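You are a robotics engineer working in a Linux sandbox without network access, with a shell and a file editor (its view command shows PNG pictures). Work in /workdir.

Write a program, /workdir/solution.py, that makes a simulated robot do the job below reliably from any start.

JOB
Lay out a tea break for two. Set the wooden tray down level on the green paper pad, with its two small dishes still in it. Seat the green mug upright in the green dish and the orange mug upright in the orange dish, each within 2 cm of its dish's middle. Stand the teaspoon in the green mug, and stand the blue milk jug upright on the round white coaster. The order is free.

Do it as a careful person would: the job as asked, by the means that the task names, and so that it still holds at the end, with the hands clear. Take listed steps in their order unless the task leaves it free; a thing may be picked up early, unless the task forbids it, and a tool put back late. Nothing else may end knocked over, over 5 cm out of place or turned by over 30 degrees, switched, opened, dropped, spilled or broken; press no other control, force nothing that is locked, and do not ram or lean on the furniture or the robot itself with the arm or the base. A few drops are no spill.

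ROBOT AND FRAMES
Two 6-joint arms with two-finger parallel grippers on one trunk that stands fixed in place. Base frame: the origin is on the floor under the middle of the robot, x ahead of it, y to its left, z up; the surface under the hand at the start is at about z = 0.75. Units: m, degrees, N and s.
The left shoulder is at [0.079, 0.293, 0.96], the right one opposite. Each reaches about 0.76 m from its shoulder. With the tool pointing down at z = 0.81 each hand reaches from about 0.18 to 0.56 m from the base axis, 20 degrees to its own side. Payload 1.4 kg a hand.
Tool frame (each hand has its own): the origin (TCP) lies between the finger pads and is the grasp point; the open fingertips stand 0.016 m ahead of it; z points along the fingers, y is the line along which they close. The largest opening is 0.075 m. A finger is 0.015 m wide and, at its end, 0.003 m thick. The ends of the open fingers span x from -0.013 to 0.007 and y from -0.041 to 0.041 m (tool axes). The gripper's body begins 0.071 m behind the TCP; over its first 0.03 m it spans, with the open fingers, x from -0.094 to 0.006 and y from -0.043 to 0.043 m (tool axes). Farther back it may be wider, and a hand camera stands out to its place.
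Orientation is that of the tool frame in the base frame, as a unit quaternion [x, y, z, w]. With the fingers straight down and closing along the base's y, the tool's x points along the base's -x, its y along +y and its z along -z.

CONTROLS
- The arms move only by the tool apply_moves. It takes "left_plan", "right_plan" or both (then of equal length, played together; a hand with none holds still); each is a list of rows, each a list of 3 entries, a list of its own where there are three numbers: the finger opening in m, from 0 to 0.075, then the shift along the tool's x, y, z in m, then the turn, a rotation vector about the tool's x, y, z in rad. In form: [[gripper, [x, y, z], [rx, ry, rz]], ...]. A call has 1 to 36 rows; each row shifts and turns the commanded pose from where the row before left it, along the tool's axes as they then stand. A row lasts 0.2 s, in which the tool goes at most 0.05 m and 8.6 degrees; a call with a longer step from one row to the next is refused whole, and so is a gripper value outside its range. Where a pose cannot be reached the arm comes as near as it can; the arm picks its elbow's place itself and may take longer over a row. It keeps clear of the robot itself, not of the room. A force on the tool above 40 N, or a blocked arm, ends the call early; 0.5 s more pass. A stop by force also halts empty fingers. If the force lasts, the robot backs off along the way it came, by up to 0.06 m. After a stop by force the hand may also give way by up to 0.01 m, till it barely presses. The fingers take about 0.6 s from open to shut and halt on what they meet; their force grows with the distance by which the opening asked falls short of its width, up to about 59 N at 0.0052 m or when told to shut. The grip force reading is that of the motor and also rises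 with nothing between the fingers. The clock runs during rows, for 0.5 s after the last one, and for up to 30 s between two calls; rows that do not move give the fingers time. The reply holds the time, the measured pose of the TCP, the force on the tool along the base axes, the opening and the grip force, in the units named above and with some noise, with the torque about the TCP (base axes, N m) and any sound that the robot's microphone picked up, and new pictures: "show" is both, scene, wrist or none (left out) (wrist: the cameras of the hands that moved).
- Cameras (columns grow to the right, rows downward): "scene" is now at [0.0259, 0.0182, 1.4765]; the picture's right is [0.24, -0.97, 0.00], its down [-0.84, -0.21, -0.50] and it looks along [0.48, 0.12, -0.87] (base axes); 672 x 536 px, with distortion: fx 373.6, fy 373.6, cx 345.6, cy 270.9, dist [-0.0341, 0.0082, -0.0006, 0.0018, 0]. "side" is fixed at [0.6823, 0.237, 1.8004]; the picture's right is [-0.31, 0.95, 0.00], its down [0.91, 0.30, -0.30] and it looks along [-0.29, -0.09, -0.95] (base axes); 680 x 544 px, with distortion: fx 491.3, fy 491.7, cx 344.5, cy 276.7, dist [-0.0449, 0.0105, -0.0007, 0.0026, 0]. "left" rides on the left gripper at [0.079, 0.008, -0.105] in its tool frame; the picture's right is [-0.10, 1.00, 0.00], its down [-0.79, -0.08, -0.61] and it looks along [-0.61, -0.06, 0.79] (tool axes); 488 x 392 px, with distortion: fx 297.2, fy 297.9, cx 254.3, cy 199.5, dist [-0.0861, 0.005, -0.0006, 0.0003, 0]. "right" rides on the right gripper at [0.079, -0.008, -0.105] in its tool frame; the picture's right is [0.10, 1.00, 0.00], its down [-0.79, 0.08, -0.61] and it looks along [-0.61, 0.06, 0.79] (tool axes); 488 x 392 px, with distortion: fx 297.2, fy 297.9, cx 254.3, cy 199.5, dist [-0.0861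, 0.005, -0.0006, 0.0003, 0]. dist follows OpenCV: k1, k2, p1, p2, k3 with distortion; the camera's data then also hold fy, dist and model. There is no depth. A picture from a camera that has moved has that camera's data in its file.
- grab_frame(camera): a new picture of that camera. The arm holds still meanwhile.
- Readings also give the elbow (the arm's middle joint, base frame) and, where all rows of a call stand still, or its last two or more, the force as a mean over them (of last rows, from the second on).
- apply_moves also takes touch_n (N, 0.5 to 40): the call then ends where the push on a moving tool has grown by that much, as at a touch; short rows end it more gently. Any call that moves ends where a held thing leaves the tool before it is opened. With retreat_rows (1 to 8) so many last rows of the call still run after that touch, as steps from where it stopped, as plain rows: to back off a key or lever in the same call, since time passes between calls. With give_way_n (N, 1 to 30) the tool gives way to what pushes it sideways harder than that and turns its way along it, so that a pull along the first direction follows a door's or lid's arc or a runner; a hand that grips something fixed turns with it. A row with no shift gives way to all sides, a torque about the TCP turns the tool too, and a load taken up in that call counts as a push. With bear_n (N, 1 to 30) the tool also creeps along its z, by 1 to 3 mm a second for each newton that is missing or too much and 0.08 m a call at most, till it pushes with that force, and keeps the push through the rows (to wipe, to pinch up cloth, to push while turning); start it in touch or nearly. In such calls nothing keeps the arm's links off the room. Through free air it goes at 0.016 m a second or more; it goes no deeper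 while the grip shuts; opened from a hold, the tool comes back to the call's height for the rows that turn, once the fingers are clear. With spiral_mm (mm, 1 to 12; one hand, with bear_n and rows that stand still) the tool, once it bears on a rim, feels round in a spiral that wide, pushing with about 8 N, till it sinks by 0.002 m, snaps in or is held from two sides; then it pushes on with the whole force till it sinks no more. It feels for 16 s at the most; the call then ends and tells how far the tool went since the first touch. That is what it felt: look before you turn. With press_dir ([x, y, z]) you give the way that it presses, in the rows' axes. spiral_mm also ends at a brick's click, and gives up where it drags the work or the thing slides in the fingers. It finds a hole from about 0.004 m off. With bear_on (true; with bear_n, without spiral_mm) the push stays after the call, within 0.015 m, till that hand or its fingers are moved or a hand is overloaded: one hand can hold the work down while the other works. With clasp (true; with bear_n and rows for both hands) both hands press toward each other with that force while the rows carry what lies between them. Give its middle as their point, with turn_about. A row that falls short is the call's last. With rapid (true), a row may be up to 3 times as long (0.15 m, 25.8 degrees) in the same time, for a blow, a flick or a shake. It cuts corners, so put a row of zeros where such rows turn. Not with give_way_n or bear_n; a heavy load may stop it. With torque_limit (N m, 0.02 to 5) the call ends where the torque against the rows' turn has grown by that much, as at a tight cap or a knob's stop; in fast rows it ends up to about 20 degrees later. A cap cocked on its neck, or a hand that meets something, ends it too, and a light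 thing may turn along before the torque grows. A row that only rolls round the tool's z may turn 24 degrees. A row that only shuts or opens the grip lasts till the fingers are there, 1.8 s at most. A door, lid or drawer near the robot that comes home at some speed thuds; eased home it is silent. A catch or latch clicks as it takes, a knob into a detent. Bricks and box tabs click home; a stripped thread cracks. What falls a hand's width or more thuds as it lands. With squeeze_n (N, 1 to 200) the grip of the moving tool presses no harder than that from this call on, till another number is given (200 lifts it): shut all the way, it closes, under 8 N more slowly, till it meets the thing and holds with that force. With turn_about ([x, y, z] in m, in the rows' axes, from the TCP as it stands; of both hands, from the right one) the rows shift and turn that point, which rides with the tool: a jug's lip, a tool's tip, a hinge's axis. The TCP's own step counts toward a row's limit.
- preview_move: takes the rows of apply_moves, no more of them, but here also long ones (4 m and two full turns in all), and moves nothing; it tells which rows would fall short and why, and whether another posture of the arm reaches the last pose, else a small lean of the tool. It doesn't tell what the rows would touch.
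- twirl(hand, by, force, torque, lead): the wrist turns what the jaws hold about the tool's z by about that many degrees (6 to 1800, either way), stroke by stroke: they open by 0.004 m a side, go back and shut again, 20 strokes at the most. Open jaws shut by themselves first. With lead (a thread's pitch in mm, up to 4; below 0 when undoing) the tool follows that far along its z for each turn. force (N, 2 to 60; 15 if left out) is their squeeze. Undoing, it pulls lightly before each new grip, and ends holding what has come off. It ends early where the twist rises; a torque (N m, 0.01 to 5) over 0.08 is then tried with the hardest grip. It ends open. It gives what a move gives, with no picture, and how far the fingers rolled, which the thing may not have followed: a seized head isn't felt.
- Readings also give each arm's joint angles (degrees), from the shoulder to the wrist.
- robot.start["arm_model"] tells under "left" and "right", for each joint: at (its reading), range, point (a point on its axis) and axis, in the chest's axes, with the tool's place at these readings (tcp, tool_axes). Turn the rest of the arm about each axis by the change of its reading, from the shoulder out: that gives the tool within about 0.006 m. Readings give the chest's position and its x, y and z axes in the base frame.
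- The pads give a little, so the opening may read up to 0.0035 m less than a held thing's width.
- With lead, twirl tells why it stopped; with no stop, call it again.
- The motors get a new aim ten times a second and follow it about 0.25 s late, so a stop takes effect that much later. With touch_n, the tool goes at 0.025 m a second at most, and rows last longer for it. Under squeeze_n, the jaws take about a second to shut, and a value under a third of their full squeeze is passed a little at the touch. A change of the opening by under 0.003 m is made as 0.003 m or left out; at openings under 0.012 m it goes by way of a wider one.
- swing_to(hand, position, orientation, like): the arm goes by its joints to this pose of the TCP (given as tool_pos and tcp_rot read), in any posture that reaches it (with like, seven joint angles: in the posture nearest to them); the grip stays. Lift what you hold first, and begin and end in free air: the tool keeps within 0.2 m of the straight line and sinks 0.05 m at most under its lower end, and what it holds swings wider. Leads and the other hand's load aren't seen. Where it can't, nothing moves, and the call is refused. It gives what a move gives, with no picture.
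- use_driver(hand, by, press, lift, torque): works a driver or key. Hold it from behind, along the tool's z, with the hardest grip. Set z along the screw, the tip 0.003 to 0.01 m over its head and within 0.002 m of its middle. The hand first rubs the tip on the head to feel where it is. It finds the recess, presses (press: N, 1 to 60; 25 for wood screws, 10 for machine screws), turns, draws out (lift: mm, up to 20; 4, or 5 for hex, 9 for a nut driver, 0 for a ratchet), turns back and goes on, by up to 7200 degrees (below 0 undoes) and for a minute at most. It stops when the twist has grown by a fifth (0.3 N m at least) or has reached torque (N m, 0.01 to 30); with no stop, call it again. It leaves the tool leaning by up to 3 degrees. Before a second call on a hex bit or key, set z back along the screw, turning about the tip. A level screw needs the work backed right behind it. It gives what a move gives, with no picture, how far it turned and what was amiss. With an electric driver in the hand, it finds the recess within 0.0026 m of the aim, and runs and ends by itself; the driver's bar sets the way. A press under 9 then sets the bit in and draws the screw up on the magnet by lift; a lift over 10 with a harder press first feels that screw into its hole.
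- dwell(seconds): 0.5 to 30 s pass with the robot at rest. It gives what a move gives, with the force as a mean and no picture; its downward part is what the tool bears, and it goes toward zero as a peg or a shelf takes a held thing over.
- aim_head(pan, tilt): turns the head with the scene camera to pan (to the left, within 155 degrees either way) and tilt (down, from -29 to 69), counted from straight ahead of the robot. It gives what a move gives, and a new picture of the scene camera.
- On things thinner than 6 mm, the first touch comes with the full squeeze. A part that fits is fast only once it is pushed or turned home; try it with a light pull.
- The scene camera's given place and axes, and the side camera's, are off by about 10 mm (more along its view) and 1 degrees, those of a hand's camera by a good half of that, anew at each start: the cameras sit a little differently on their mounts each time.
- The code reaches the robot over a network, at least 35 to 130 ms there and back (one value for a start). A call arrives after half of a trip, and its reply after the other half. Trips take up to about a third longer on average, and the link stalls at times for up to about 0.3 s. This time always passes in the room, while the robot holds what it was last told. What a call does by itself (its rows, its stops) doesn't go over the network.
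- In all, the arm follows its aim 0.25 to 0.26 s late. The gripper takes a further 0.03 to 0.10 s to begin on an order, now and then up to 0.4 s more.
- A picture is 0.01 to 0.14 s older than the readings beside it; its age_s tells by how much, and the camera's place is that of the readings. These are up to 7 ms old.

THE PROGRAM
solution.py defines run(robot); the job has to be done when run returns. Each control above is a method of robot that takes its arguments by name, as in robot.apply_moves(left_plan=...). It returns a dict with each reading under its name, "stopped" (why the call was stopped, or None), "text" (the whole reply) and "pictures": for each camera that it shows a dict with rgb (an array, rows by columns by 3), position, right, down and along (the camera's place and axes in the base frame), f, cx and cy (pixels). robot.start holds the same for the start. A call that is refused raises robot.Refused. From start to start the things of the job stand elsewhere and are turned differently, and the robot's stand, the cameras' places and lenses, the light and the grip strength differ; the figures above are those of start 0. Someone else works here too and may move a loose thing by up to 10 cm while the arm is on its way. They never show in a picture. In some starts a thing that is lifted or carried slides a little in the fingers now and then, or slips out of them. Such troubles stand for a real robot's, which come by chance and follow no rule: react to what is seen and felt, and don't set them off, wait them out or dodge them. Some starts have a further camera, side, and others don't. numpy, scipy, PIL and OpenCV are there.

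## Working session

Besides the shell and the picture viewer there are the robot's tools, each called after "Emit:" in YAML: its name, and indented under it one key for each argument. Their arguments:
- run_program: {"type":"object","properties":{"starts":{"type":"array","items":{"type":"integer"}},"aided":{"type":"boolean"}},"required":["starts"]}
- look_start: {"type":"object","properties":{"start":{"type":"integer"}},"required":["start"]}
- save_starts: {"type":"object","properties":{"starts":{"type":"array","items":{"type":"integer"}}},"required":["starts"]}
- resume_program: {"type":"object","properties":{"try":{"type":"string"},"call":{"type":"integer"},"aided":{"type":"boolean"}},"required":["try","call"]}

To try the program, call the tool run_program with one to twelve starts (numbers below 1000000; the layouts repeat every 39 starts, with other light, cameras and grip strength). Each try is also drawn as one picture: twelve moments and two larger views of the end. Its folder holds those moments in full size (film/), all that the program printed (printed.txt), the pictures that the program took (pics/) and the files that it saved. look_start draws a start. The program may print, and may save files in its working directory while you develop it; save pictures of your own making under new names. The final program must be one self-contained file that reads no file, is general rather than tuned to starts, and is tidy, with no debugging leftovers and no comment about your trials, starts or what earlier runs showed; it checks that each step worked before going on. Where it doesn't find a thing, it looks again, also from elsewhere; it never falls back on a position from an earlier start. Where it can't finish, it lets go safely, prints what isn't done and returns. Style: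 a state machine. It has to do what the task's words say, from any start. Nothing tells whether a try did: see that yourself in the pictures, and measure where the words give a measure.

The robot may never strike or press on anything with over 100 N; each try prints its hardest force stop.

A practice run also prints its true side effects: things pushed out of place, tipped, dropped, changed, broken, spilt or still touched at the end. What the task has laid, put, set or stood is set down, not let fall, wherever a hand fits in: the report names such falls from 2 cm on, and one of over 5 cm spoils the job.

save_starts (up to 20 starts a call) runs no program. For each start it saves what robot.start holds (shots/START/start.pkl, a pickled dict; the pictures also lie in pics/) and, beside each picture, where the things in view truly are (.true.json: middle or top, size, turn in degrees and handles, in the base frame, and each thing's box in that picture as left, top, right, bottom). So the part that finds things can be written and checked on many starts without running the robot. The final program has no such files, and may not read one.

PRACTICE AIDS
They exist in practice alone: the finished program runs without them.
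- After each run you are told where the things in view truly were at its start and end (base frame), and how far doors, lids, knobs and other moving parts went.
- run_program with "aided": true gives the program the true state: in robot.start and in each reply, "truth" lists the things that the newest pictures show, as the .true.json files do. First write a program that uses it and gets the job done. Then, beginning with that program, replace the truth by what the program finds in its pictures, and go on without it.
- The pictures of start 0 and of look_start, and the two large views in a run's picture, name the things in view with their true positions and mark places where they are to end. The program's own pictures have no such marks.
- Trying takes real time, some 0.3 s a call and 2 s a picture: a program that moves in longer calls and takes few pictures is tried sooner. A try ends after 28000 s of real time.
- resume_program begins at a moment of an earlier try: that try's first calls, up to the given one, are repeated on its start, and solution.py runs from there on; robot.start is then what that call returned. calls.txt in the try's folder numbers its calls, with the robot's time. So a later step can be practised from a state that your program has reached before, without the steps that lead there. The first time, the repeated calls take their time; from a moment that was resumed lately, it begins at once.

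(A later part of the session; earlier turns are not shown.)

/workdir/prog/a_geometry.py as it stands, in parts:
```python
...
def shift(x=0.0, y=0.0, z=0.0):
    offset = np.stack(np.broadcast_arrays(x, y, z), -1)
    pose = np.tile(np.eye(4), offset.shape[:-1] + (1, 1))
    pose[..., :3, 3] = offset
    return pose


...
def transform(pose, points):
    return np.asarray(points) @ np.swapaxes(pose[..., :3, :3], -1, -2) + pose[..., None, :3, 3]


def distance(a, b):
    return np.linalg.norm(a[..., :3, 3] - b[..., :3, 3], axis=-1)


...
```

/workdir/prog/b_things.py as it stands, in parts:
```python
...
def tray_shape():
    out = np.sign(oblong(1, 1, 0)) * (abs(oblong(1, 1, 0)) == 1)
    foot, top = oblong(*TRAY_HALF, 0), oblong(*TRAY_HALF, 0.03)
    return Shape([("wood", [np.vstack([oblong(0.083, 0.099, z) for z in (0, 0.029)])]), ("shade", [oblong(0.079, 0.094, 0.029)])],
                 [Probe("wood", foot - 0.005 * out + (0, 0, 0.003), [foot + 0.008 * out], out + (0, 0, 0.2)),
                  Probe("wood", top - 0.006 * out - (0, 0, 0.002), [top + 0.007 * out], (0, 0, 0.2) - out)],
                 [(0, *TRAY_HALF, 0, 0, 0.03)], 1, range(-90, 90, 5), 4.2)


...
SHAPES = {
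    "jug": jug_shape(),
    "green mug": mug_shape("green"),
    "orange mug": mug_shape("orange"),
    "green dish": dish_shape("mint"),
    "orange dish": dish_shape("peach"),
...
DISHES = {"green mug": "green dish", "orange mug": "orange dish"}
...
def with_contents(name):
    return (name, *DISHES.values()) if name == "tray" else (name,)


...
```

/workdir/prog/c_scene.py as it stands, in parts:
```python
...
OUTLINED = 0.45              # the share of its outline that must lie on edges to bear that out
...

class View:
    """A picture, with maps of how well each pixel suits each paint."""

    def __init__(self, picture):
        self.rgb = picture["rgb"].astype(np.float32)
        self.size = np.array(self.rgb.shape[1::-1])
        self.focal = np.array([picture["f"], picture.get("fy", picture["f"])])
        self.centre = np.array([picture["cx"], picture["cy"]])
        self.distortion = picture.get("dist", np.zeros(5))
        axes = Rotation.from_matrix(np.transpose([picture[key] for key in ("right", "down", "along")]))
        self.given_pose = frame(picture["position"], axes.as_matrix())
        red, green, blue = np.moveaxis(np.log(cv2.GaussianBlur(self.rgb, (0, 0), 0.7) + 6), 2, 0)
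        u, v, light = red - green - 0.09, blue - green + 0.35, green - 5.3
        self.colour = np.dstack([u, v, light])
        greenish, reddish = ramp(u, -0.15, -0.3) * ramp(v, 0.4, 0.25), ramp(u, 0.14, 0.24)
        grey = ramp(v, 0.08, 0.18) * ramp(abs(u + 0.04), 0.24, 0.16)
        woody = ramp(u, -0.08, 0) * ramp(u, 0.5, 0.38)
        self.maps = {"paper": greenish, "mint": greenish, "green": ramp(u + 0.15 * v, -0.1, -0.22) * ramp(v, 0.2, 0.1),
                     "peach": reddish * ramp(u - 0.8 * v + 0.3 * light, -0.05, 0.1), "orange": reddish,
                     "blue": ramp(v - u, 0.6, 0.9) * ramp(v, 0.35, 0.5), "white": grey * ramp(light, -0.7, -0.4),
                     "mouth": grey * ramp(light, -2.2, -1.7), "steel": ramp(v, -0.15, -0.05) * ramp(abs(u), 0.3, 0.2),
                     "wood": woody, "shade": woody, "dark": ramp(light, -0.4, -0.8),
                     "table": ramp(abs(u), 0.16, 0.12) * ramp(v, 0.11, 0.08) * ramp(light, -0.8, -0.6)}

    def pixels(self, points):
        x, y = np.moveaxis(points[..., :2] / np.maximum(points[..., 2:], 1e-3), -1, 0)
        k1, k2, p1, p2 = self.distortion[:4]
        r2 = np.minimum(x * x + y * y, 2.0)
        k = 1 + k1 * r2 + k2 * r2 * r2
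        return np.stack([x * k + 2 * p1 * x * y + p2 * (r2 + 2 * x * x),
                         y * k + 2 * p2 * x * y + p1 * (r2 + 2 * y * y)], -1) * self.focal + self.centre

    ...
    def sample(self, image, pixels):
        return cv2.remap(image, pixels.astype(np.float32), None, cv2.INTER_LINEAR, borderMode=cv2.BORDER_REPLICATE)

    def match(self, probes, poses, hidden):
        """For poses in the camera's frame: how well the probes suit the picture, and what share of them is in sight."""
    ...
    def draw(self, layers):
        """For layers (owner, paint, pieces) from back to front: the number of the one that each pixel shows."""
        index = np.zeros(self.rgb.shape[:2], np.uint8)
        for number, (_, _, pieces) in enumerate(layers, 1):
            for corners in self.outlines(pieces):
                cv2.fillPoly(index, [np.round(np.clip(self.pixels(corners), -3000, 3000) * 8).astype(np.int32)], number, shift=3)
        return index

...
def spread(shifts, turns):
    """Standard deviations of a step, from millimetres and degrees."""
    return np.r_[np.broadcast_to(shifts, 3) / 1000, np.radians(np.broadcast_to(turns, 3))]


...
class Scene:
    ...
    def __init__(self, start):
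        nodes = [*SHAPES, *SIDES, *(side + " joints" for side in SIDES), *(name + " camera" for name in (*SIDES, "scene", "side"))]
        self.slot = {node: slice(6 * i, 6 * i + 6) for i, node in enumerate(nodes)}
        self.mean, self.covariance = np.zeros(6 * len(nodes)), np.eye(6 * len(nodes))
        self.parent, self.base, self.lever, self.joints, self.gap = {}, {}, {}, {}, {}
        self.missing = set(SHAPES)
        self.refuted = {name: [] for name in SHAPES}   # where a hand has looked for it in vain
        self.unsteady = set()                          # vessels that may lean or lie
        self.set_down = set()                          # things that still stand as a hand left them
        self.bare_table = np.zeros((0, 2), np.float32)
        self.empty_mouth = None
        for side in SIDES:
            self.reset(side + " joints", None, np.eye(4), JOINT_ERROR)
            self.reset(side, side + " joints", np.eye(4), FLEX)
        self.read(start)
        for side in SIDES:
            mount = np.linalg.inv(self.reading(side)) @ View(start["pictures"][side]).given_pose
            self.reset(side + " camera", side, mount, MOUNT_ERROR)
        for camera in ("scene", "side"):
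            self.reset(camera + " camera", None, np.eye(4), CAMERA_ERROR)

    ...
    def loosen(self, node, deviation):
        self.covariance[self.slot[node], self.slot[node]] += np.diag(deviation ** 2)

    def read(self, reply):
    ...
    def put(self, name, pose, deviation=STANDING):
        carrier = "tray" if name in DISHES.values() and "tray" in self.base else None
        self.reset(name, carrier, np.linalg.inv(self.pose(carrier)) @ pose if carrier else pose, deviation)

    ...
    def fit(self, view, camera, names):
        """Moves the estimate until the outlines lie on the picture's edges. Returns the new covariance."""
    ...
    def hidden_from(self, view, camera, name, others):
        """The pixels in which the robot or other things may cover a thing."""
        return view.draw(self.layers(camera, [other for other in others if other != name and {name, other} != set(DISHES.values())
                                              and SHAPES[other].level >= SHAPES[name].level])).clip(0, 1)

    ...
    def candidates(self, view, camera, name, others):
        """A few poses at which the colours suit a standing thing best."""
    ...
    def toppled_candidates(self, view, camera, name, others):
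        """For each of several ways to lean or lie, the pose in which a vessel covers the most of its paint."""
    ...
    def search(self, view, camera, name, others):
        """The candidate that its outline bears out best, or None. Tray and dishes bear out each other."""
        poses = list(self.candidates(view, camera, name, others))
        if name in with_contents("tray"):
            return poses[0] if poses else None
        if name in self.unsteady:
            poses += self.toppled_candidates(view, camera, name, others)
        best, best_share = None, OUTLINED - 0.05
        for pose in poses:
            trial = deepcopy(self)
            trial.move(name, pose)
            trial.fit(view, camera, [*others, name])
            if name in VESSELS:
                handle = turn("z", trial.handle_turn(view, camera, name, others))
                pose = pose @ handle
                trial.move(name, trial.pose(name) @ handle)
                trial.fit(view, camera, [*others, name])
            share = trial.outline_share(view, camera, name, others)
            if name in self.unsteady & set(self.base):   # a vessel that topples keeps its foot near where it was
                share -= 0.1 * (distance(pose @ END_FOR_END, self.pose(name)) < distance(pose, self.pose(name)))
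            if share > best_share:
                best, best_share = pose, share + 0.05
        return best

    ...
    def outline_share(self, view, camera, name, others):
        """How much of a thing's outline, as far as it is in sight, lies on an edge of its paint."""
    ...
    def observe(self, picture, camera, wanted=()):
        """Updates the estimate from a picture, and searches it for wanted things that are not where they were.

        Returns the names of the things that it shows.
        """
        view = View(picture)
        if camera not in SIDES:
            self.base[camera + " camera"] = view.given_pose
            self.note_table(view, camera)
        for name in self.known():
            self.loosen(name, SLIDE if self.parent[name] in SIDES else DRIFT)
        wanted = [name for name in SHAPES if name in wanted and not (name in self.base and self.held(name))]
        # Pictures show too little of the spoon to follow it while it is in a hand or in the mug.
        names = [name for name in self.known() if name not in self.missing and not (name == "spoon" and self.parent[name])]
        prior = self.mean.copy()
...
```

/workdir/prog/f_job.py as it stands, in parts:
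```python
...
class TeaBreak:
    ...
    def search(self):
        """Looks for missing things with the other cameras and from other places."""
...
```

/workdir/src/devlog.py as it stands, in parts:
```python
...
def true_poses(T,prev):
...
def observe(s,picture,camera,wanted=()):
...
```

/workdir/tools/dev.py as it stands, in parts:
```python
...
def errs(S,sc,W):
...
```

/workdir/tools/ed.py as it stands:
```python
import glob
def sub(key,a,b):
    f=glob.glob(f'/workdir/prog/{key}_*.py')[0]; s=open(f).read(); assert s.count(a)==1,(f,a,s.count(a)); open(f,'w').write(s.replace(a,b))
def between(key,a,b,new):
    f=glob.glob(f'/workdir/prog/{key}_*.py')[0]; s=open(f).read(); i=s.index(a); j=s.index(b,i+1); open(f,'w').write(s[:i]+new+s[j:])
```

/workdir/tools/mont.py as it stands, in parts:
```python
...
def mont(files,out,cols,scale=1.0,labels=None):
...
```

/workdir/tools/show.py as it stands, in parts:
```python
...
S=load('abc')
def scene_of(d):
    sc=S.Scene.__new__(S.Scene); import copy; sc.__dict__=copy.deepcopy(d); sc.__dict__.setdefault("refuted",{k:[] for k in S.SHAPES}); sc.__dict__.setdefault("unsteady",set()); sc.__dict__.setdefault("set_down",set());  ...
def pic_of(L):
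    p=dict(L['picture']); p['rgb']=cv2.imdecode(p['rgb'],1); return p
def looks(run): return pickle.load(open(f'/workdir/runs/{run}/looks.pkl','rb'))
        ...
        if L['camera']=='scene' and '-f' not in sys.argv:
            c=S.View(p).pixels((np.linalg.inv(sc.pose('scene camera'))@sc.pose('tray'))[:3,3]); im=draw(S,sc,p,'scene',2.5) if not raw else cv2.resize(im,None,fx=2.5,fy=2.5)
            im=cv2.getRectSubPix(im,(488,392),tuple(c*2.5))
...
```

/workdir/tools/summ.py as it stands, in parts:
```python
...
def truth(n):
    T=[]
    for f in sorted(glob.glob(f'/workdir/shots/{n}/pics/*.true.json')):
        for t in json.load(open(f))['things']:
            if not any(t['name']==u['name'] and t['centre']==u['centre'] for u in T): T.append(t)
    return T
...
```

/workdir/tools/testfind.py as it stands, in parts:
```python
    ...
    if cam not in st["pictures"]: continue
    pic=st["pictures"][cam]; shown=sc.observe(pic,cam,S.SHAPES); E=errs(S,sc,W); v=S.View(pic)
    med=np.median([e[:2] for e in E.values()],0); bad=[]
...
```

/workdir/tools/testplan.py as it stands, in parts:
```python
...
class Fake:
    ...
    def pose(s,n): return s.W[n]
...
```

```bash
cd /workdir && cat > /tmp/e7.py <<'E'
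import sys; sys.path.insert(0,'tools')
from ed import *
sub('b','foot - 0.005 * out + (0, 0, 0.003)','foot - 0.003 * out + (0, 0, 0.011)')
sub('c','''class View:
    """A picture, with maps of how well each pixel suits each paint."""

    def __init__(self, picture):
''','''def log_colours(rgb):
    red, green, blue = np.moveaxis(np.log(rgb.astype(np.float32) + 6), 2, 0)
    return np.dstack([red - green - 0.09, blue - green + 0.35, green - 5.3])


def colour_cast(picture):
    """By how much the hue of the table top in a picture is off."""
    rgb = picture["rgb"][::4, ::4]
    colour = log_colours(rgb)
    table = (abs(colour) < (0.16, 0.12, 0.5)).all(2) & (rgb.max(2) < 252)
    return np.median(colour[table], 0) * (1, 1, 0) if table.mean() > 0.05 else np.zeros(3)


class View:
    """A picture, with maps of how well each pixel suits each paint."""

    def __init__(self, picture, cast=0):
''')
sub('c','''        red, green, blue = np.moveaxis(np.log(cv2.GaussianBlur(self.rgb, (0, 0), 0.7) + 6), 2, 0)
        u, v, light = red - green - 0.09, blue - green + 0.35, green - 5.3
        self.colour = np.dstack([u, v, light])
''','''        self.colour = log_colours(cv2.GaussianBlur(self.rgb, (0, 0), 0.7)) - np.float32(cast)
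        u, v, light = np.moveaxis(self.colour, 2, 0)
''')
sub('c','''        self.empty_mouth = None
''','''        self.empty_mouth = None
        self.casts = {camera: [colour_cast(picture)] for camera, picture in start["pictures"].items()}
''')
sub('c','''        view = View(picture)
        if camera not''','''        self.casts[camera].append(colour_cast(picture))
        view = View(picture, np.median(self.casts[camera], 0))
        if camera not''')
sub('c','''        if name in with_contents("tray"):
            return poses[0] if poses else None
        if name in self.unsteady:
            poses += self.toppled_candidates(view, camera, name, others)
        best, best_share = None, OUTLINED - 0.05
''','''        if name in DISHES.values():
            return poses[0] if poses else None
        if name == "tray" and poses:   # its walls have several edges side by side
            poses = poses[0] @ shift([0, -0.015, 0.015, 0, 0], [0, 0, 0, -0.015, 0.015])
        if name in self.unsteady:
            poses += self.toppled_candidates(view, camera, name, others)
        best, best_share = None, -1 if name == "tray" else OUTLINED - 0.05
''')
E
python3 /tmp/e7.py; sed -i 's/sc.__dict__.setdefault("set_down",set());/sc.__dict__.setdefault("set_down",set()); sc.__dict__.setdefault("casts",{k:[] for k in ("scene","side","left","right")});/' tools/show.py; sed -i 's/v=S.View(pic)$/v=S.View(pic,S.colour_cast(pic))/' tools/testfind.py
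cat > tools/testfirst.py <<'E'
# replays the first survey of earlier runs from scratch and compares with truth
from show import *
for run in sys.argv[1:]:
    LK=looks(run); L=LK[1]; sc=scene_of(LK[0]['before']); sc.observe(pic_of(LK[0]),'scene',S.SHAPES); sc.missing=set(S.SHAPES)
    b=L['before']; sc.read({**{s+'_tool_pos':b['base'][s+' joints'][:3,3] for s in S.SIDES},**{s+'_tcp_rot':S.Rotation.from_matrix(b['base'][s+' joints'][:3,:3]).as_quat() for s in S.SIDES},**{s+'_finger_gap':b['gap'][s] for s in S.SIDES}})
    shown=sc.observe(pic_of(L),'scene',S.SHAPES); W=true_poses(S,truth(int(run.split('start')[1])%39)); E=errs(S,sc,W); med=np.median([e[:2] for e in E.values()],0)
    bad=['MISS '+k for k in S.SHAPES if k not in shown]+['%s %s'%(k,np.round(E[k]-[*med,0,0])) for k in shown if np.hypot(*(E[k][:2]-med))>9 or abs(E[k][3])>15]
    if bad: print(run,*bad,flush=True)
E
(OMP_NUM_THREADS=1 python3 tools/testfind.py scene $(seq 0 39) > /tmp/a.txt &  OMP_NUM_THREADS=1 python3 tools/testfind.py scene $(seq 40 79) > /tmp/b.txt; wait); grep -v "^[0-9]* [0-9.]*s orange mug[^a-z]*$" /tmp/a.txt /tmp/b.txt -h
```

```text
8 4.4s MISS orange mug (0.45,0.51) MISS spoon (0.23,0.50)
9 5.1s orange mug [  0.   2.   0. -16.] (0.98,1.00) MISS spoon (0.73,0.53)
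10 3.7s MISS orange mug (0.54,0.47)
14 4.9s MISS jug (0.95,0.71) orange mug [-1. -3. -0. 50.] (0.92,0.69)
15 4.1s MISS jug (0.83,0.48)
17 3.9s MISS green mug (0.70,0.46)
20 6.6s orange mug [-7.  2. -0. 40.] (0.97,0.67) MISS orange dish (0.98,0.42)
21 4.2s MISS coaster (0.47,1.00)
27 4.2s tray [-18.   0.   0.  -2.] (0.98,1.00)
32 5.6s MISS orange mug (0.85,0.42) pad [19. -0. -0. -0.] (0.98,0.57)
38 4.1s spoon [  27.  107.   -0. -173.] (0.56,0.50)
jug [0.89 0.93 0.97] 17
green mug [0.66 0.93 0.97] 21
orange mug [0.45 0.89 0.94] 24
green dish [0.98 0.99 0.99] 39
orange dish [0.84 0.97 0.99] 33
tray [0.78 0.89 0.97] 38
pad [0.97 0.98 0.99] 39
coaster [0.47 0.99 0.99] 31
spoon [0.49 0.75 0.94] 13
50 5.0s pad [14. -0.  0.  0.] (0.97,0.62) coaster [-440.  207.   -0.    0.] (0.60,0.00)
51 5.3s tray [-29.  37.   0.  -4.] (0.55,0.44)
53 4.9s MISS jug (0.95,0.71)
56 4.2s MISS green mug (0.76,0.45)
58 4.5s MISS green mug (0.84,0.44)
70 4.6s MISS jug (0.93,0.44) orange mug [ 1.  0.  0. 92.] (0.81,0.62)
71 5.6s pad [29.  0. -0.  0.] (0.98,0.66)
73 4.9s tray [ 17. -19.   0.   0.] (0.98,0.77)
77 3.8s spoon [ 4. 32.  0.  1.] (0.31,0.50)
jug [0.85 0.92 0.96] 20
green mug [0.92 0.92 0.97] 21
orange mug [0.59 0.91 0.96] 23
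green dish [0.98 0.99 0.99] 38
orange dish [0.74 0.99 0.99] 37
tray [0.86 0.94 0.97] 38
pad [0.97 0.98 0.99] 40
coaster [0.98 0.99 0.99] 27
spoon [0.46 0.69 0.9 ] 13
```

```bash
cd /workdir && (OMP_NUM_THREADS=1 python3 tools/testfirst.py $(ls runs | grep -E "^01[57]") > /tmp/a.txt &  OMP_NUM_THREADS=1 python3 tools/testfirst.py $(ls runs | grep -E "^01[34]") > /tmp/b.txt; wait); cat /tmp/a.txt /tmp/b.txt
```

```text
015_start28 jug [13.  2.  0. -1.] green mug [14. 93.  0. -1.] coaster [ 9. -3. -0.  0.] orange mug [-9.  4.  0. -1.]
015_start30 orange mug [ -1.  -1.  -0. -53.]
015_start34 MISS orange mug
017_start16 MISS spoon
013_start11 MISS green mug
013_start8 MISS green mug MISS spoon
013_start9 MISS spoon
014_start11 MISS green mug
```

```bash
cd /workdir && for r in 015_start28 015_start34 017_start16 013_start11 013_start8 013_start9 014_start11; do echo $r $(grep -m1 "^  L1sc" runs/$r/notes.txt | cut -c1-150); done; OMP_NUM_THREADS=1 python3 tools/testfind.py scene 27 73 51 > /dev/null; python3 - <<'E'
import cv2,numpy as np
a=cv2.imread('/workdir/out/m1.png'); print(a.shape)
E
```

```text
015_start28 L1sc MISSING []
015_start34 L1sc gm(265 470 0 y1 t0/0) MISSING ['orange mug']
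017_start16 L1sc MISSING ['spoon']
013_start11 L1sc MISSING ['green mug']
013_start8 L1sc MISSING ['spoon']
013_start9 L1sc
014_start11 L1sc MISSING ['green mug']
(536, 2016, 3)
```

```bash
cd /workdir && cp out/m1.png /tmp/a.png; OMP_NUM_THREADS=1 python3 tools/show.py -f 013_start8 1 013_start9 1 015_start34 1 017_start16 1;  python3 -c "
import cv2,numpy as np
a=cv2.imread('/tmp/a.png'); b=cv2.imread('out/m1.png'); w=min(a.shape[1],b.shape[1]); cv2.imwrite('out/m1.png',np.vstack([a[:,:w],b[:,:w]]))"
```

```text
(no output)
```

View /workdir/out/m1.png

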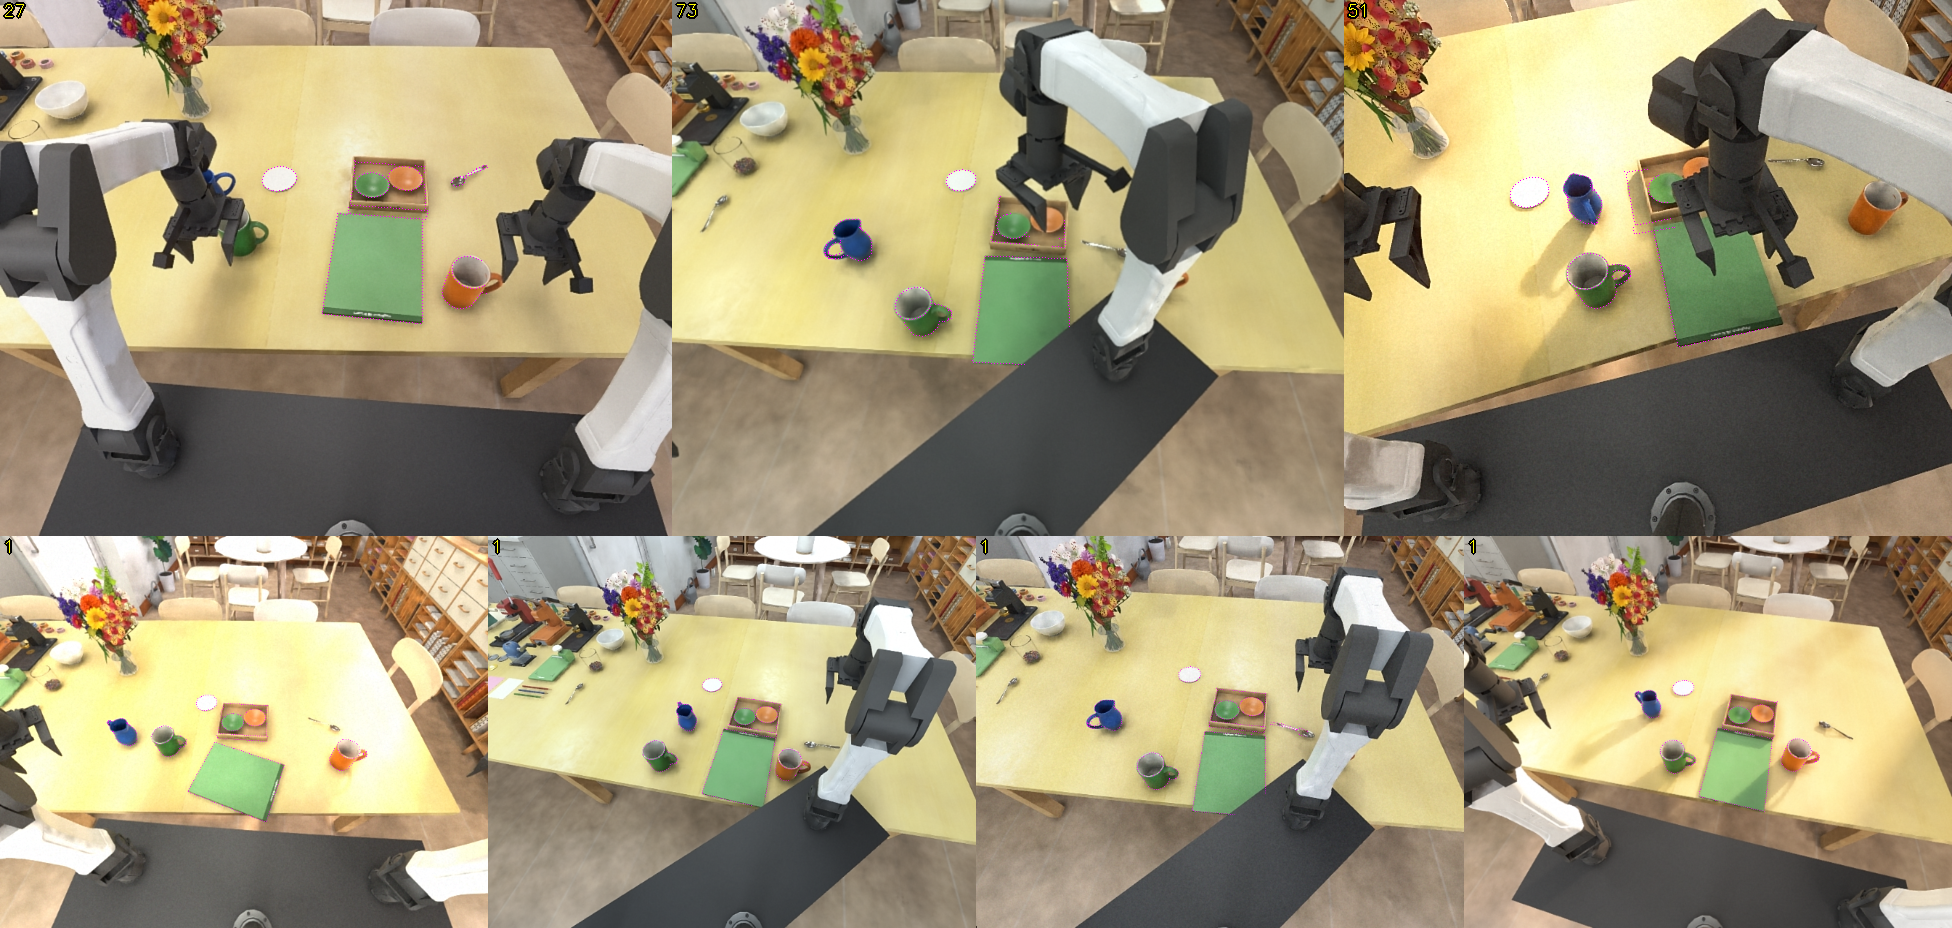

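```bash
cd /workdir && cat > /tmp/miss.py <<'E'
import sys; sys.path.insert(0,'tools')
from show import *
ims=[]
for run,k in (('013_start8','green mug'),('014_start11','green mug'),('013_start8','spoon'),('017_start16','spoon')):
    L=looks(run)[1]; p=pic_of(L); sc=scene_of(L['after']); W=true_poses(S,truth(int(run.split('start')[1]))); v=S.View(p,S.colour_cast(p))
    for n in S.SHAPES: sc.put(n,W[n],S.spread(2,2)*[1,1,.1,.1,.1,1])
    sc.loosen('scene camera',S.CAMERA_ERROR); sc.fit(v,'scene',list(S.SHAPES)); T=np.linalg.inv(sc.pose('scene camera'))@sc.pose(k); hid=sc.hidden_from(v,'scene',k,S.SHAPES)
    others=[n for n in S.SHAPES if n!=k]
    print(run,k,np.round(S.colour_cast(p),2),[np.round(v.match([q],T[None],hid),2).ravel() for q in S.SHAPES[k].probes],'outline %.2f'%sc.outline_share(v,'scene',k,others),[round(float(S.distance(c,sc.pose(k))),3) for c in sc.candidates(v,'scene',k,others)],sc.search(v,'scene',k,others) is not None)
    for q in S.SHAPES[k].probes: print('   ',np.round(np.percentile(v.sample(v.colour,v.pixels(S.transform(T[None],q.points)))[0],[20,50,80],axis=0).T,2).tolist())
    c=v.pixels((T@(S.shift(z=.05) if k!='spoon' else S.shift(-.05)))[:3,3]); ims.append(cv2.getRectSubPix(draw(S,sc,p,'scene',5),(400,360),tuple(c*5)))
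mont(ims,'out/m1.png',4,1,range(4))
E
OMP_NUM_THREADS=1 python3 /tmp/miss.py | sed 's/\(\.[0-9][0-9]\)[0-9]*/\1/g'
```

```text
013_start8 green mug [ 0.1   0.08 -0.  ] [array([0.98, 1.  ]), array([0.31, 1.  ])] outline 0.63 [0.19, 0.66] False
    [[-0.62, -0.39, -0.18], [-0.5, -0.33, 0.08], [-0.58, -0.4, -0.13]]
    [[-0.2, -0.17, -0.15], [0.05, 0.11, 0.14], [-0.53, -0.27, -0.09]]
014_start11 green mug [-0.02  0.01  0.  ] [array([0.6, 0. ]), array([0.6, 0. ])] outline 0.00 [] False
    [[-0.41, -0.06, -0.04], [-0.22, 0.23, 0.27], [-0.74, -0.34, 0.09]]
    [[-0.09, -0.04, -0.02], [0.22, 0.24, 0.26], [-0.78, -0.22, -0.02]]
013_start8 spoon [ 0.1   0.08 -0.  ] [array([0.78, 1.  ]), array([0.27, 1.  ])] outline 0.55 [] False
    [[-0.1, -0.08, -0.07], [0.08, 0.11, 0.13], [-0.32, -0.13, -0.06]]
    [[-0.18, -0.14, -0.13], [-0.04, -0.02, 0.01], [0.04, 0.16, 0.25]]
017_start16 spoon [ 0.02 -0.02  0.  ] [array([0.97, 1.  ]), array([0.32, 1.  ])] outline 0.58 [] False
    [[-0.02, 0.03, 0.05], [0.18, 0.19, 0.26], [-0.65, -0.55, -0.37]]
    [[0.02, 0.02, 0.03], [-0.04, 0.0, 0.04], [-0.21, -0.18, -0.11]]
```

```bash
cd /workdir && ls && ls prog tools src && wc -l prog/* && cat tools/build.sh
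```

```text
out
pics
prog
runs
shots
solution.py
src
start0
tools
prog:
a_geometry.py
b_things.py
c_scene.py
d_planner.py
e_arm.py
f_job.py

src:
core0.py
devlog.py
dragtest.py
drop.py
e1.py
e2.py
explore_lib.py
kin.py
spoononly.py
stub_scene.py

tools:
aims.py
before.py
bo.sh
build.sh
bundle.py
calib.py
calls.py
col.py
colstat.py
common.py
crops.py
dev.py
ed.py
evalfit.py
evalspoon.py
evalstem.py
fric.py
handerr.py
handshape.py
hard.py
inmugpics.py
judgeset.py
judgestat.py
kin0.py
lifts.py
lifts2.py
mont.py
notes.sh
nt.sh
play.py
playplot.py
redo.py
roll.py
rollfit.py
show.py
slips.py
sp.py
sperr.py
sphand.py
spooncarry.py
spoonend.py
spoonpics.py
spoonrel.py
st.py
strip.py
summ.py
summ2.py
sysid.py
t.py
testfind.py
testfirst.py
testlying.py
testplan.py
testroute.py
track.py
  177 prog/a_geometry.py
  176 prog/b_things.py
  618 prog/c_scene.py
  371 prog/d_planner.py
   92 prog/e_arm.py
  299 prog/f_job.py
 1733 total
#!/bin/bash
cd /workdir; python3 - "$@" <<'P'
import sys,glob
s='\n\n'.join(open(f).read().strip('\n')+'\n' for f in sorted(glob.glob('prog/*.py')))
if sys.argv[1:2]==['dev']: s+=open('src/devlog.py').read()
for x in sys.argv[2:]: s+='\n'+open(f'src/{x}.py').read()
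open('solution.py','w').write(s); compile(s,'s','exec'); print(len(s.splitlines()),'lines')
P
```

```bash
cd /workdir && cat prog/a_geometry.py prog/b_things.py
```

```text
"""Lays out a tea break for two.

The program has four layers: geometry, a picture of the scene that is kept up to date from the
cameras (Scene), a planner that picks grasps and paths in it (Planner), and a state machine that
moves one thing at a time and checks each step (TeaBreak).

Poses are 4 x 4 matrices, mostly in batches. Lengths are in metres, angles in degrees.
"""
from collections import Counter
from copy import deepcopy
from dataclasses import dataclass, replace
from itertools import accumulate, chain, product

import cv2
import numpy as np
from scipy.spatial import cKDTree
from scipy.spatial.transform import Rotation

SIDES = ("left", "right")
TABLE = 0.75
OPEN = 0.075


# ---------------------------------------------------------------- geometry

def shift(x=0.0, y=0.0, z=0.0):
    offset = np.stack(np.broadcast_arrays(x, y, z), -1)
    pose = np.tile(np.eye(4), offset.shape[:-1] + (1, 1))
    pose[..., :3, 3] = offset
    return pose


def turn(axis, angle):
    i, j = {"x": (1, 2), "y": (2, 0), "z": (0, 1)}[axis]
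    pose = np.tile(np.eye(4), np.shape(angle) + (1, 1))
    pose[..., i, i] = pose[..., j, j] = np.cos(np.radians(angle))
    pose[..., j, i] = np.sin(np.radians(angle))
    pose[..., i, j] = -pose[..., j, i]
    return pose


def pointing(heading, tilt=0.0, lean=0.0):
    """A tool that points down, tilted towards a heading and leant along its closing line."""
    return turn("z", heading) @ turn("y", 180 - tilt) @ turn("x", lean)


def frame(position, axes):
    pose = shift(*position)
    pose[:3, :3] = axes
    return pose


def nudge(step):
    """The pose for a shift and a rotation vector (radians)."""
    return frame(step[:3], cv2.Rodrigues(np.array(step[3:], float))[0])


def step_between(start, end):
    local = np.linalg.inv(start) @ end
    return np.r_[local[:3, 3], Rotation.from_matrix(local[:3, :3]).as_rotvec()]


def transform(pose, points):
    return np.asarray(points) @ np.swapaxes(pose[..., :3, :3], -1, -2) + pose[..., None, :3, 3]


def distance(a, b):
    return np.linalg.norm(a[..., :3, 3] - b[..., :3, 3], axis=-1)


def tilt_of(pose):
    return np.degrees(np.arccos(np.clip(pose[..., 2, 2], -1, 1)))


def yaw_of(pose):
    return np.degrees(np.arctan2(pose[..., 1, 0], pose[..., 0, 0]))


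def levelled(pose, height):
    return shift(pose[0, 3], pose[1, 3], height) @ turn("z", yaw_of(pose))


def wrap(angle):
    return (angle + 180) % 360 - 180


def ramp(value, zero, one):
    return np.clip((value - zero) / (one - zero), 0, 1)


def grid(*axes):
    return [values.ravel() for values in np.meshgrid(*axes, indexing="ij")]


# ---------------------------------------------------------------- the arms

ARM_BASE = {"left": (0.06, 0.3, 0.96), "right": (0.06, -0.3, 0.96)}
SHOULDER, UPPER_ARM, FOREARM, WRIST = 0.02, 0.264, (-0.06, 0.0, 0.245), 0.074
FORE, CROOK = np.linalg.norm(FOREARM), np.arctan2(-FOREARM[0], FOREARM[2])
HAND = (0.044, 0.0, 0.1663)
JOINT_MIN = np.array([-140.0, -86.0, 19.0, -87.0, -87.0, -117.0])
JOINT_MAX = np.array([140.0, 116.0, 172.0, 87.0, 87.0, 117.0])


def link_poses(side, joints):
    """The pose of each of the six joints, then that of the tool."""
    offsets = (ARM_BASE[side], (SHOULDER, 0, 0), (0, 0, UPPER_ARM), FOREARM, (0, 0, WRIST), (0, 0, 0))
    poses = [np.eye(4)]
    for offset, axis, angle in zip(offsets, "zyyyxz", np.moveaxis(joints, -1, 0)):
        poses.append(poses[-1] @ shift(*offset) @ turn(axis, angle))
    return poses[1:] + [poses[-1] @ shift(*HAND)]


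def tool_pose(side, joints):
    return link_poses(side, joints)[-1]


def stretch_at(elbow):
    """The distance from shoulder to wrist."""
    return np.sqrt(UPPER_ARM ** 2 + FORE ** 2 + 2 * UPPER_ARM * FORE * np.cos(np.radians(elbow) - CROOK))


def joints_for(side, tool):
    """Joint angles for a tool pose. Out of reach the elbow is past its limit by a degree for each millimetre."""
    wrist = tool[..., :3, 3] - tool[..., :3, :3] @ np.array(HAND) - ARM_BASE[side]
    swing = np.arctan2(wrist[..., 1], wrist[..., 0])
    local = turn("z", -np.degrees(swing)) @ tool
    yaw = -np.arcsin(np.clip(local[..., 1, 2], -1, 1))
    pitch = np.arctan2(local[..., 0, 2], local[..., 2, 2]) % (2 * np.pi)
    roll = np.arctan2(local[..., 1, 0], local[..., 1, 1])
    out = np.hypot(wrist[..., 0], wrist[..., 1]) - SHOULDER - WRIST * np.sin(pitch)
    up = wrist[..., 2] - WRIST * np.cos(pitch)
    stretch = np.minimum(np.hypot(out, up), stretch_at(JOINT_MIN[2]))
    bend = np.arccos(np.clip((stretch ** 2 - UPPER_ARM ** 2 - FORE ** 2) / (2 * UPPER_ARM * FORE), -1, 1))
    shoulder = np.arctan2(out, up) - np.arctan2(FORE * np.sin(bend), UPPER_ARM + FORE * np.cos(bend))
    elbow = bend + CROOK
    beyond = np.radians(1000 * (np.hypot(out, up) - stretch))
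    return np.degrees(np.stack([swing, shoulder, elbow - beyond, pitch - shoulder - elbow, yaw, roll], -1))


def joint_room(joints):
    """Degrees left in the tightest joint, or millimetres of reach if that is less; below zero a pose cannot be reached."""
    reach = 1000 * (stretch_at(JOINT_MIN[2]) - stretch_at(np.maximum(joints[..., 2], JOINT_MIN[2])))
    return np.minimum(np.minimum(joints - JOINT_MIN, JOINT_MAX - joints).min(-1), reach)


def within_limits(joints):
    return np.clip(joints, JOINT_MIN, JOINT_MAX)


def jacobian(side, joints):
    """The step of the tool, along its own axes, for each radian of each joint."""
    *links, tool = link_poses(side, joints)
    columns = []
    for link, axis in zip(links, (2, 1, 1, 1, 0, 2)):
        local = np.linalg.inv(tool) @ link
        columns.append(np.r_[np.cross(local[:3, 3], local[:3, axis]), local[:3, axis]])
    return np.transpose(columns)


# Balls (x, y, z, radius) that cover the hand, in the tool frame, and the links, by their index.
PALM_BALLS = np.array([(x, y, -0.083, 0.013) for x in (-0.082, -0.056, -0.03, -0.005) for y in (-0.031, 0, 0.031)]
                      + [(-0.044, 0, -0.12, 0.034), (-0.044, 0, -0.166, 0.038),
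                         (0.02, 0, -0.12, 0.008), (0.052, 0, -0.118, 0.008), (0.085, 0, -0.113, 0.016)])
FINGER_BALLS = np.array([(0.003, 0.001, 0.014, 0.002), (-0.006, 0.001, 0.014, 0.002), (0.001, 0.003, -0.005, 0.004),
                         (-0.017, 0.003, -0.005, 0.004), (-0.002, 0.007, -0.028, 0.008), (-0.03, 0.007, -0.028, 0.008),
                         (-0.006, 0.012, -0.055, 0.012), (-0.045, 0.012, -0.055, 0.012),
                         (-0.006, 0.013, -0.078, 0.013), (-0.078, 0.013, -0.078, 0.013)])
LINK_BALLS = {2: np.array([(0, 0, 0, 0.05)] + [(-0.06, 0, z, 0.04) for z in (0.06, 0.12, 0.18, 0.245)]),
              3: np.array([(-0.07, 0, 0.074, 0.044), (-0.05, 0, 0.02, 0.035)])}


def finger_balls(gap):
    one = FINGER_BALLS + (0, gap / 2, 0, 0)
    return np.vstack([one, one * (1, -1, 1, 1)])


# ---------------------------------------------------------------- the things

def ring(radius, z, count=40):
    angles = np.arange(count) * 2 * np.pi / count
    return np.c_[radius * np.cos(angles), radius * np.sin(angles), np.full(count, z)]


def lathe(*profile, count=40):
    return np.vstack([ring(radius, z, count) for radius, z in profile])


def oblong(half_x, half_y, z, count=12):
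    corners = np.array([(-1, -1), (1, -1), (1, 1), (-1, 1), (-1, -1)]) * (half_x, half_y)
    flat = np.vstack([np.linspace(a, b, count, endpoint=False) for a, b in zip(corners, corners[1:])])
    return np.c_[flat, np.full(len(flat), z)]


def tube(sections):
    """Convex pieces that join each cross-section to the next."""
    return [np.vstack(pair) for pair in zip(sections, sections[1:])]


def handle_sections(x, z, reach, rise, thick, wide):
    around = np.arange(8) * np.pi / 4
    return np.array([np.c_[x + (reach + thick * np.cos(around)) * np.cos(angle), wide * np.sin(around),
                           z + (rise + thick * np.cos(around)) * np.sin(angle)]
                     for angle in np.radians(np.linspace(-105, 110, 9))])


@dataclass
class Probe:
    """Points of a thing at which a picture must show a paint."""
    paint: str
    points: np.ndarray
    beside: tuple = ()          # sets of points just off the thing, each of which must look different
    facing: np.ndarray = None   # for each point, the side from which it can be seen
    against: str = "table"      # the paint that is expected beside it


@dataclass
class Shape:
    """A kind of thing. Its origin is at its foot; a handle points along x, the spoon's stem against it."""
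    parts: list    # (paint, convex pieces), in the order in which they cover each other
    probes: list
    solids: list   # rounded blocks to keep clear of: x, half length, half width, rounding, bottom, top
    level: int     # things of a higher level stand on those of a lower one
    yaws: range    # the turns at which the probes are tried
    weight: float = 0.0
    findable: float = 0.4   # the share of it that must be in sight for it to be found anew


MUG_HEIGHT, MUG_RADIUS, MUG_FLOOR = 0.095, 0.039, 0.008
PAD_HEIGHT, COASTER_HEIGHT, TRAY_FLOOR, DISH_SEAT = 0.007, 0.005, 0.005, 0.0175
TRAY_HALF, PAD_HALF = np.array([0.085, 0.1]), np.array([0.106, 0.1405])
SPOON_TIP, SPOON_END = 0.022, -0.118
STEM_X, STEM_HALF, STEM_Z = np.transpose([(SPOON_END, 0.004, 0.002), (-0.098, 0.0048, 0.008), (-0.073, 0.0035, 0.012),
                                          (-0.043, 0.002, 0.013), (-0.021, 0.002, 0.0105)])
SPOON_UPRIGHT = turn("y", 90) @ shift(-SPOON_TIP, 0, -0.009)   # standing on its tip
END_FOR_END = shift(z=MUG_HEIGHT) @ turn("x", 180)
ROUND = range(1)


def mug_shape(paint):
    grip = handle_sections(0.0448, 0.057, 0.027, 0.0285, 0.0045, 0.007)
    wall, mouth = lathe((0.034, 0.015), (0.036, 0.045), (0.038, 0.08), count=20), lathe((0.031, 0.095), (0.02, 0.095), count=12)
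    return Shape([(paint, [lathe((0.0328, 0), (0.0373, 0.005), (0.0395, 0.0965))] + tube(grip)), ("mouth", [ring(0.038, 0.0965)]),
                  ("mouth", [ring(0.032, 0)])],
                 [Probe(paint, wall, facing=wall * (1, 1, 0)), Probe("mouth", mouth, facing=mouth * (0, 0, 1))],
                 [(0, 0, 0, MUG_RADIUS, 0, MUG_HEIGHT), (0.055, 0.015, 0, 0.007, 0.025, 0.09)], 3, ROUND, 3.2)


def jug_shape():
    grip = handle_sections(0.04, 0.065, 0.032, 0.027, 0.004, 0.006)
    spout = [(-0.038, y, 0.1005) for y in (-0.003, 0.003)]
    body = [lathe((0.0247, 0), (0.0325, 0.02), (0.0371, 0.038), (0.0345, 0.055), (0.0297, 0.074)),
            lathe((0.0297, 0.074), (0.028, 0.085)), np.vstack([lathe((0.028, 0.085), (0.0303, 0.1005)), spout])]
    return Shape([("blue", body + tube(grip))],
                 [Probe("blue", lathe((0.019, 0.008), (0.031, 0.038), (0.024, 0.097), count=16))],
                 [(0, 0, 0, 0.037, 0, 0.062), (0, 0, 0, 0.03, 0.062, 0.1), (-0.03, 0.004, 0, 0.005, 0.085, 0.1),
                  (0.05, 0.02, 0, 0.006, 0.034, 0.096)], 3, ROUND, 3.0)


def spoon_shape():
    bowl = np.vstack([ring(1, 0.0105) * (SPOON_TIP, 0.0145, 1), ring(1, 0.002) * (0.011, 0.007, 1)])
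    stem = tube([np.array([(x, y, z + dz) for y in (-half, half) for dz in (-0.001, 0.001)])
                 for x, half, z in zip(STEM_X, STEM_HALF, STEM_Z)])
    along = np.linspace(SPOON_END + 0.006, -0.03, 20)
    spine = np.c_[along, 0 * along, np.interp(along, STEM_X, STEM_Z)]
    return Shape([("steel", [bowl] + stem)],
                 [Probe("steel", ring(0.008, 0.01, 14), [ring(radius, 0.01, 14) for radius in (-0.03, 0.03)]),
                  Probe("steel", spine, [spine + (0, y, 0) for y in (-0.013, 0.013)])],
                 [(-0.056, 0.056, 0, 0.006, 0, 0.014), (0, 0.007, 0, 0.015, 0, 0.012)], 1, range(0, 360, 2), 0.3, 0.55)


def tray_shape():
    out = np.sign(oblong(1, 1, 0)) * (abs(oblong(1, 1, 0)) == 1)
    foot, top = oblong(*TRAY_HALF, 0), oblong(*TRAY_HALF, 0.03)
    return Shape([("wood", [np.vstack([oblong(0.083, 0.099, z) for z in (0, 0.029)])]), ("shade", [oblong(0.079, 0.094, 0.029)])],
                 [Probe("wood", foot - 0.003 * out + (0, 0, 0.011), [foot + 0.008 * out], out + (0, 0, 0.2)),
                  Probe("wood", top - 0.006 * out - (0, 0, 0.002), [top + 0.007 * out], (0, 0, 0.2) - out)],
                 [(0, *TRAY_HALF, 0, 0, 0.03)], 1, range(-90, 90, 5), 4.2)


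def dish_shape(paint):
    return Shape([(paint, [ring(0.045, 0.0185)])], [Probe(paint, ring(0.035, 0.015), [ring(0.054, 0.018)], against="shade")],
                 [(0, 0, 0, 0.036, 0, 0.011), (0, 0, 0, 0.045, 0.011, 0.018)], 2, ROUND)


SHAPES = {
    "jug": jug_shape(),
    "green mug": mug_shape("green"),
    "orange mug": mug_shape("orange"),
    "green dish": dish_shape("mint"),
    "orange dish": dish_shape("peach"),
    "tray": tray_shape(),
    "pad": Shape([("paper", [oblong(*PAD_HALF + 0.001, PAD_HEIGHT)])],
                 [Probe("paper", ring(0.098, PAD_HEIGHT, 24)),
                  Probe("paper", oblong(*PAD_HALF - 0.011, PAD_HEIGHT), [oblong(*PAD_HALF + 0.011, PAD_HEIGHT)])],
                 [(0, *PAD_HALF, 0, 0, PAD_HEIGHT)], 0, range(-90, 90, 4)),
    "coaster": Shape([("white", [ring(0.047, COASTER_HEIGHT)])],
                     [Probe("white", ring(0.04, COASTER_HEIGHT), [ring(0.056, COASTER_HEIGHT)])],
                     [(0, 0, 0, 0.047, 0, COASTER_HEIGHT)], 0, ROUND),
    "spoon": spoon_shape(),
}
DISHES = {"green mug": "green dish", "orange mug": "orange dish"}
SUPPORTS = {"tray": "pad", **DISHES, "jug": "coaster", "spoon": "green mug"}   # in the order of the work
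VESSELS = ("jug", *DISHES)
PLATE_HALF, PLATE_TOP = (0.15, 0.45), 0.89   # the plate on which the arms stand


def with_contents(name):
    return (name, *DISHES.values()) if name == "tray" else (name,)


def skin_balls(name):
    """Points spread over the outside of a thing, as balls without a radius."""
    points = np.vstack([piece for _, pieces in SHAPES[name].parts for piece in pieces])
    chosen = [points[0]]
    while len(chosen) < 30:
        chosen.append(points[np.linalg.norm(points[:, None] - chosen, axis=2).min(1).argmax()])
    return np.c_[chosen, np.zeros(len(chosen))]


SKINS = {name: skin_balls(name) for name in SHAPES}


def can_faces():
    """Evenly spread points and normals of a can, which stands in for a toppled vessel: its wall, its ends and its handle."""
    wall = lathe(*[(0.036, z) for z in (0.012, 0.036, 0.06, 0.084)], count=16)
    ends = lathe((0.022, 0), (0.026, MUG_HEIGHT), count=12)
    loop = np.tile(handle_sections(0.0448, 0.057, 0.027, 0.0285, 0, 0)[1:-1, 0], (2, 1))
    return ((wall, wall * (1, 1, 0) / 0.036), (ends, np.sign(ends - MUG_HEIGHT / 2) * (0, 0, 1)),
            (loop, np.repeat([(0, 1, 0), (0, -1, 0)], len(loop) // 2, 0)))


def finger_pieces(gap):
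    sections = [np.array([(x, y, z) for x in (0.0054, back) for y in (0, thick)]) + (0, gap / 2 + 0.0004, 0)
                for z, back, thick in ((0.016, -0.008, 0.003), (-0.009, -0.024, 0.0067), (-0.03, -0.038, 0.0156),
                                       (-0.05, -0.052, 0.0243), (-0.071, -0.066, 0.0233))]
    return [piece * (1, side, 1) for piece in tube(sections) for side in (1, -1)]


def palm_pieces(gap):
    return [np.vstack([oblong(half_x, half_y, z) + (x, y, 0) for z in (-0.1, front)])
            for x, y, half_x, half_y, front in ((-0.029, 0, 0.041, gap / 2 + 0.03, -0.065), (-0.046, 0.005, 0.044, 0.065, -0.068))]


def arm_pieces(side, joints, gap):
    """Convex pieces that amply cover an arm as seen from afar."""
    links = link_poses(side, joints)
    corners = np.transpose(grid(*[(-1, 1)] * 3))
    foot, upper_arm = (np.array([(0, 0, z, 0.05) for z in ends]) for ends in ((-0.05, 0), (0, UPPER_ARM)))
    groups = [(links[0], foot), (links[1], upper_arm), (links[2], LINK_BALLS[2]), (links[3], LINK_BALLS[3])]
    groups += [(links[-1], balls) for balls in (PALM_BALLS[:-3], PALM_BALLS[-3:], *np.split(finger_balls(gap), 2))]
    return [transform(pose, (balls[:, None, :3] + corners * (0.012 + 0.7 * balls[:, None, 3:])).reshape(-1, 3))
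            for pose, balls in groups]
```

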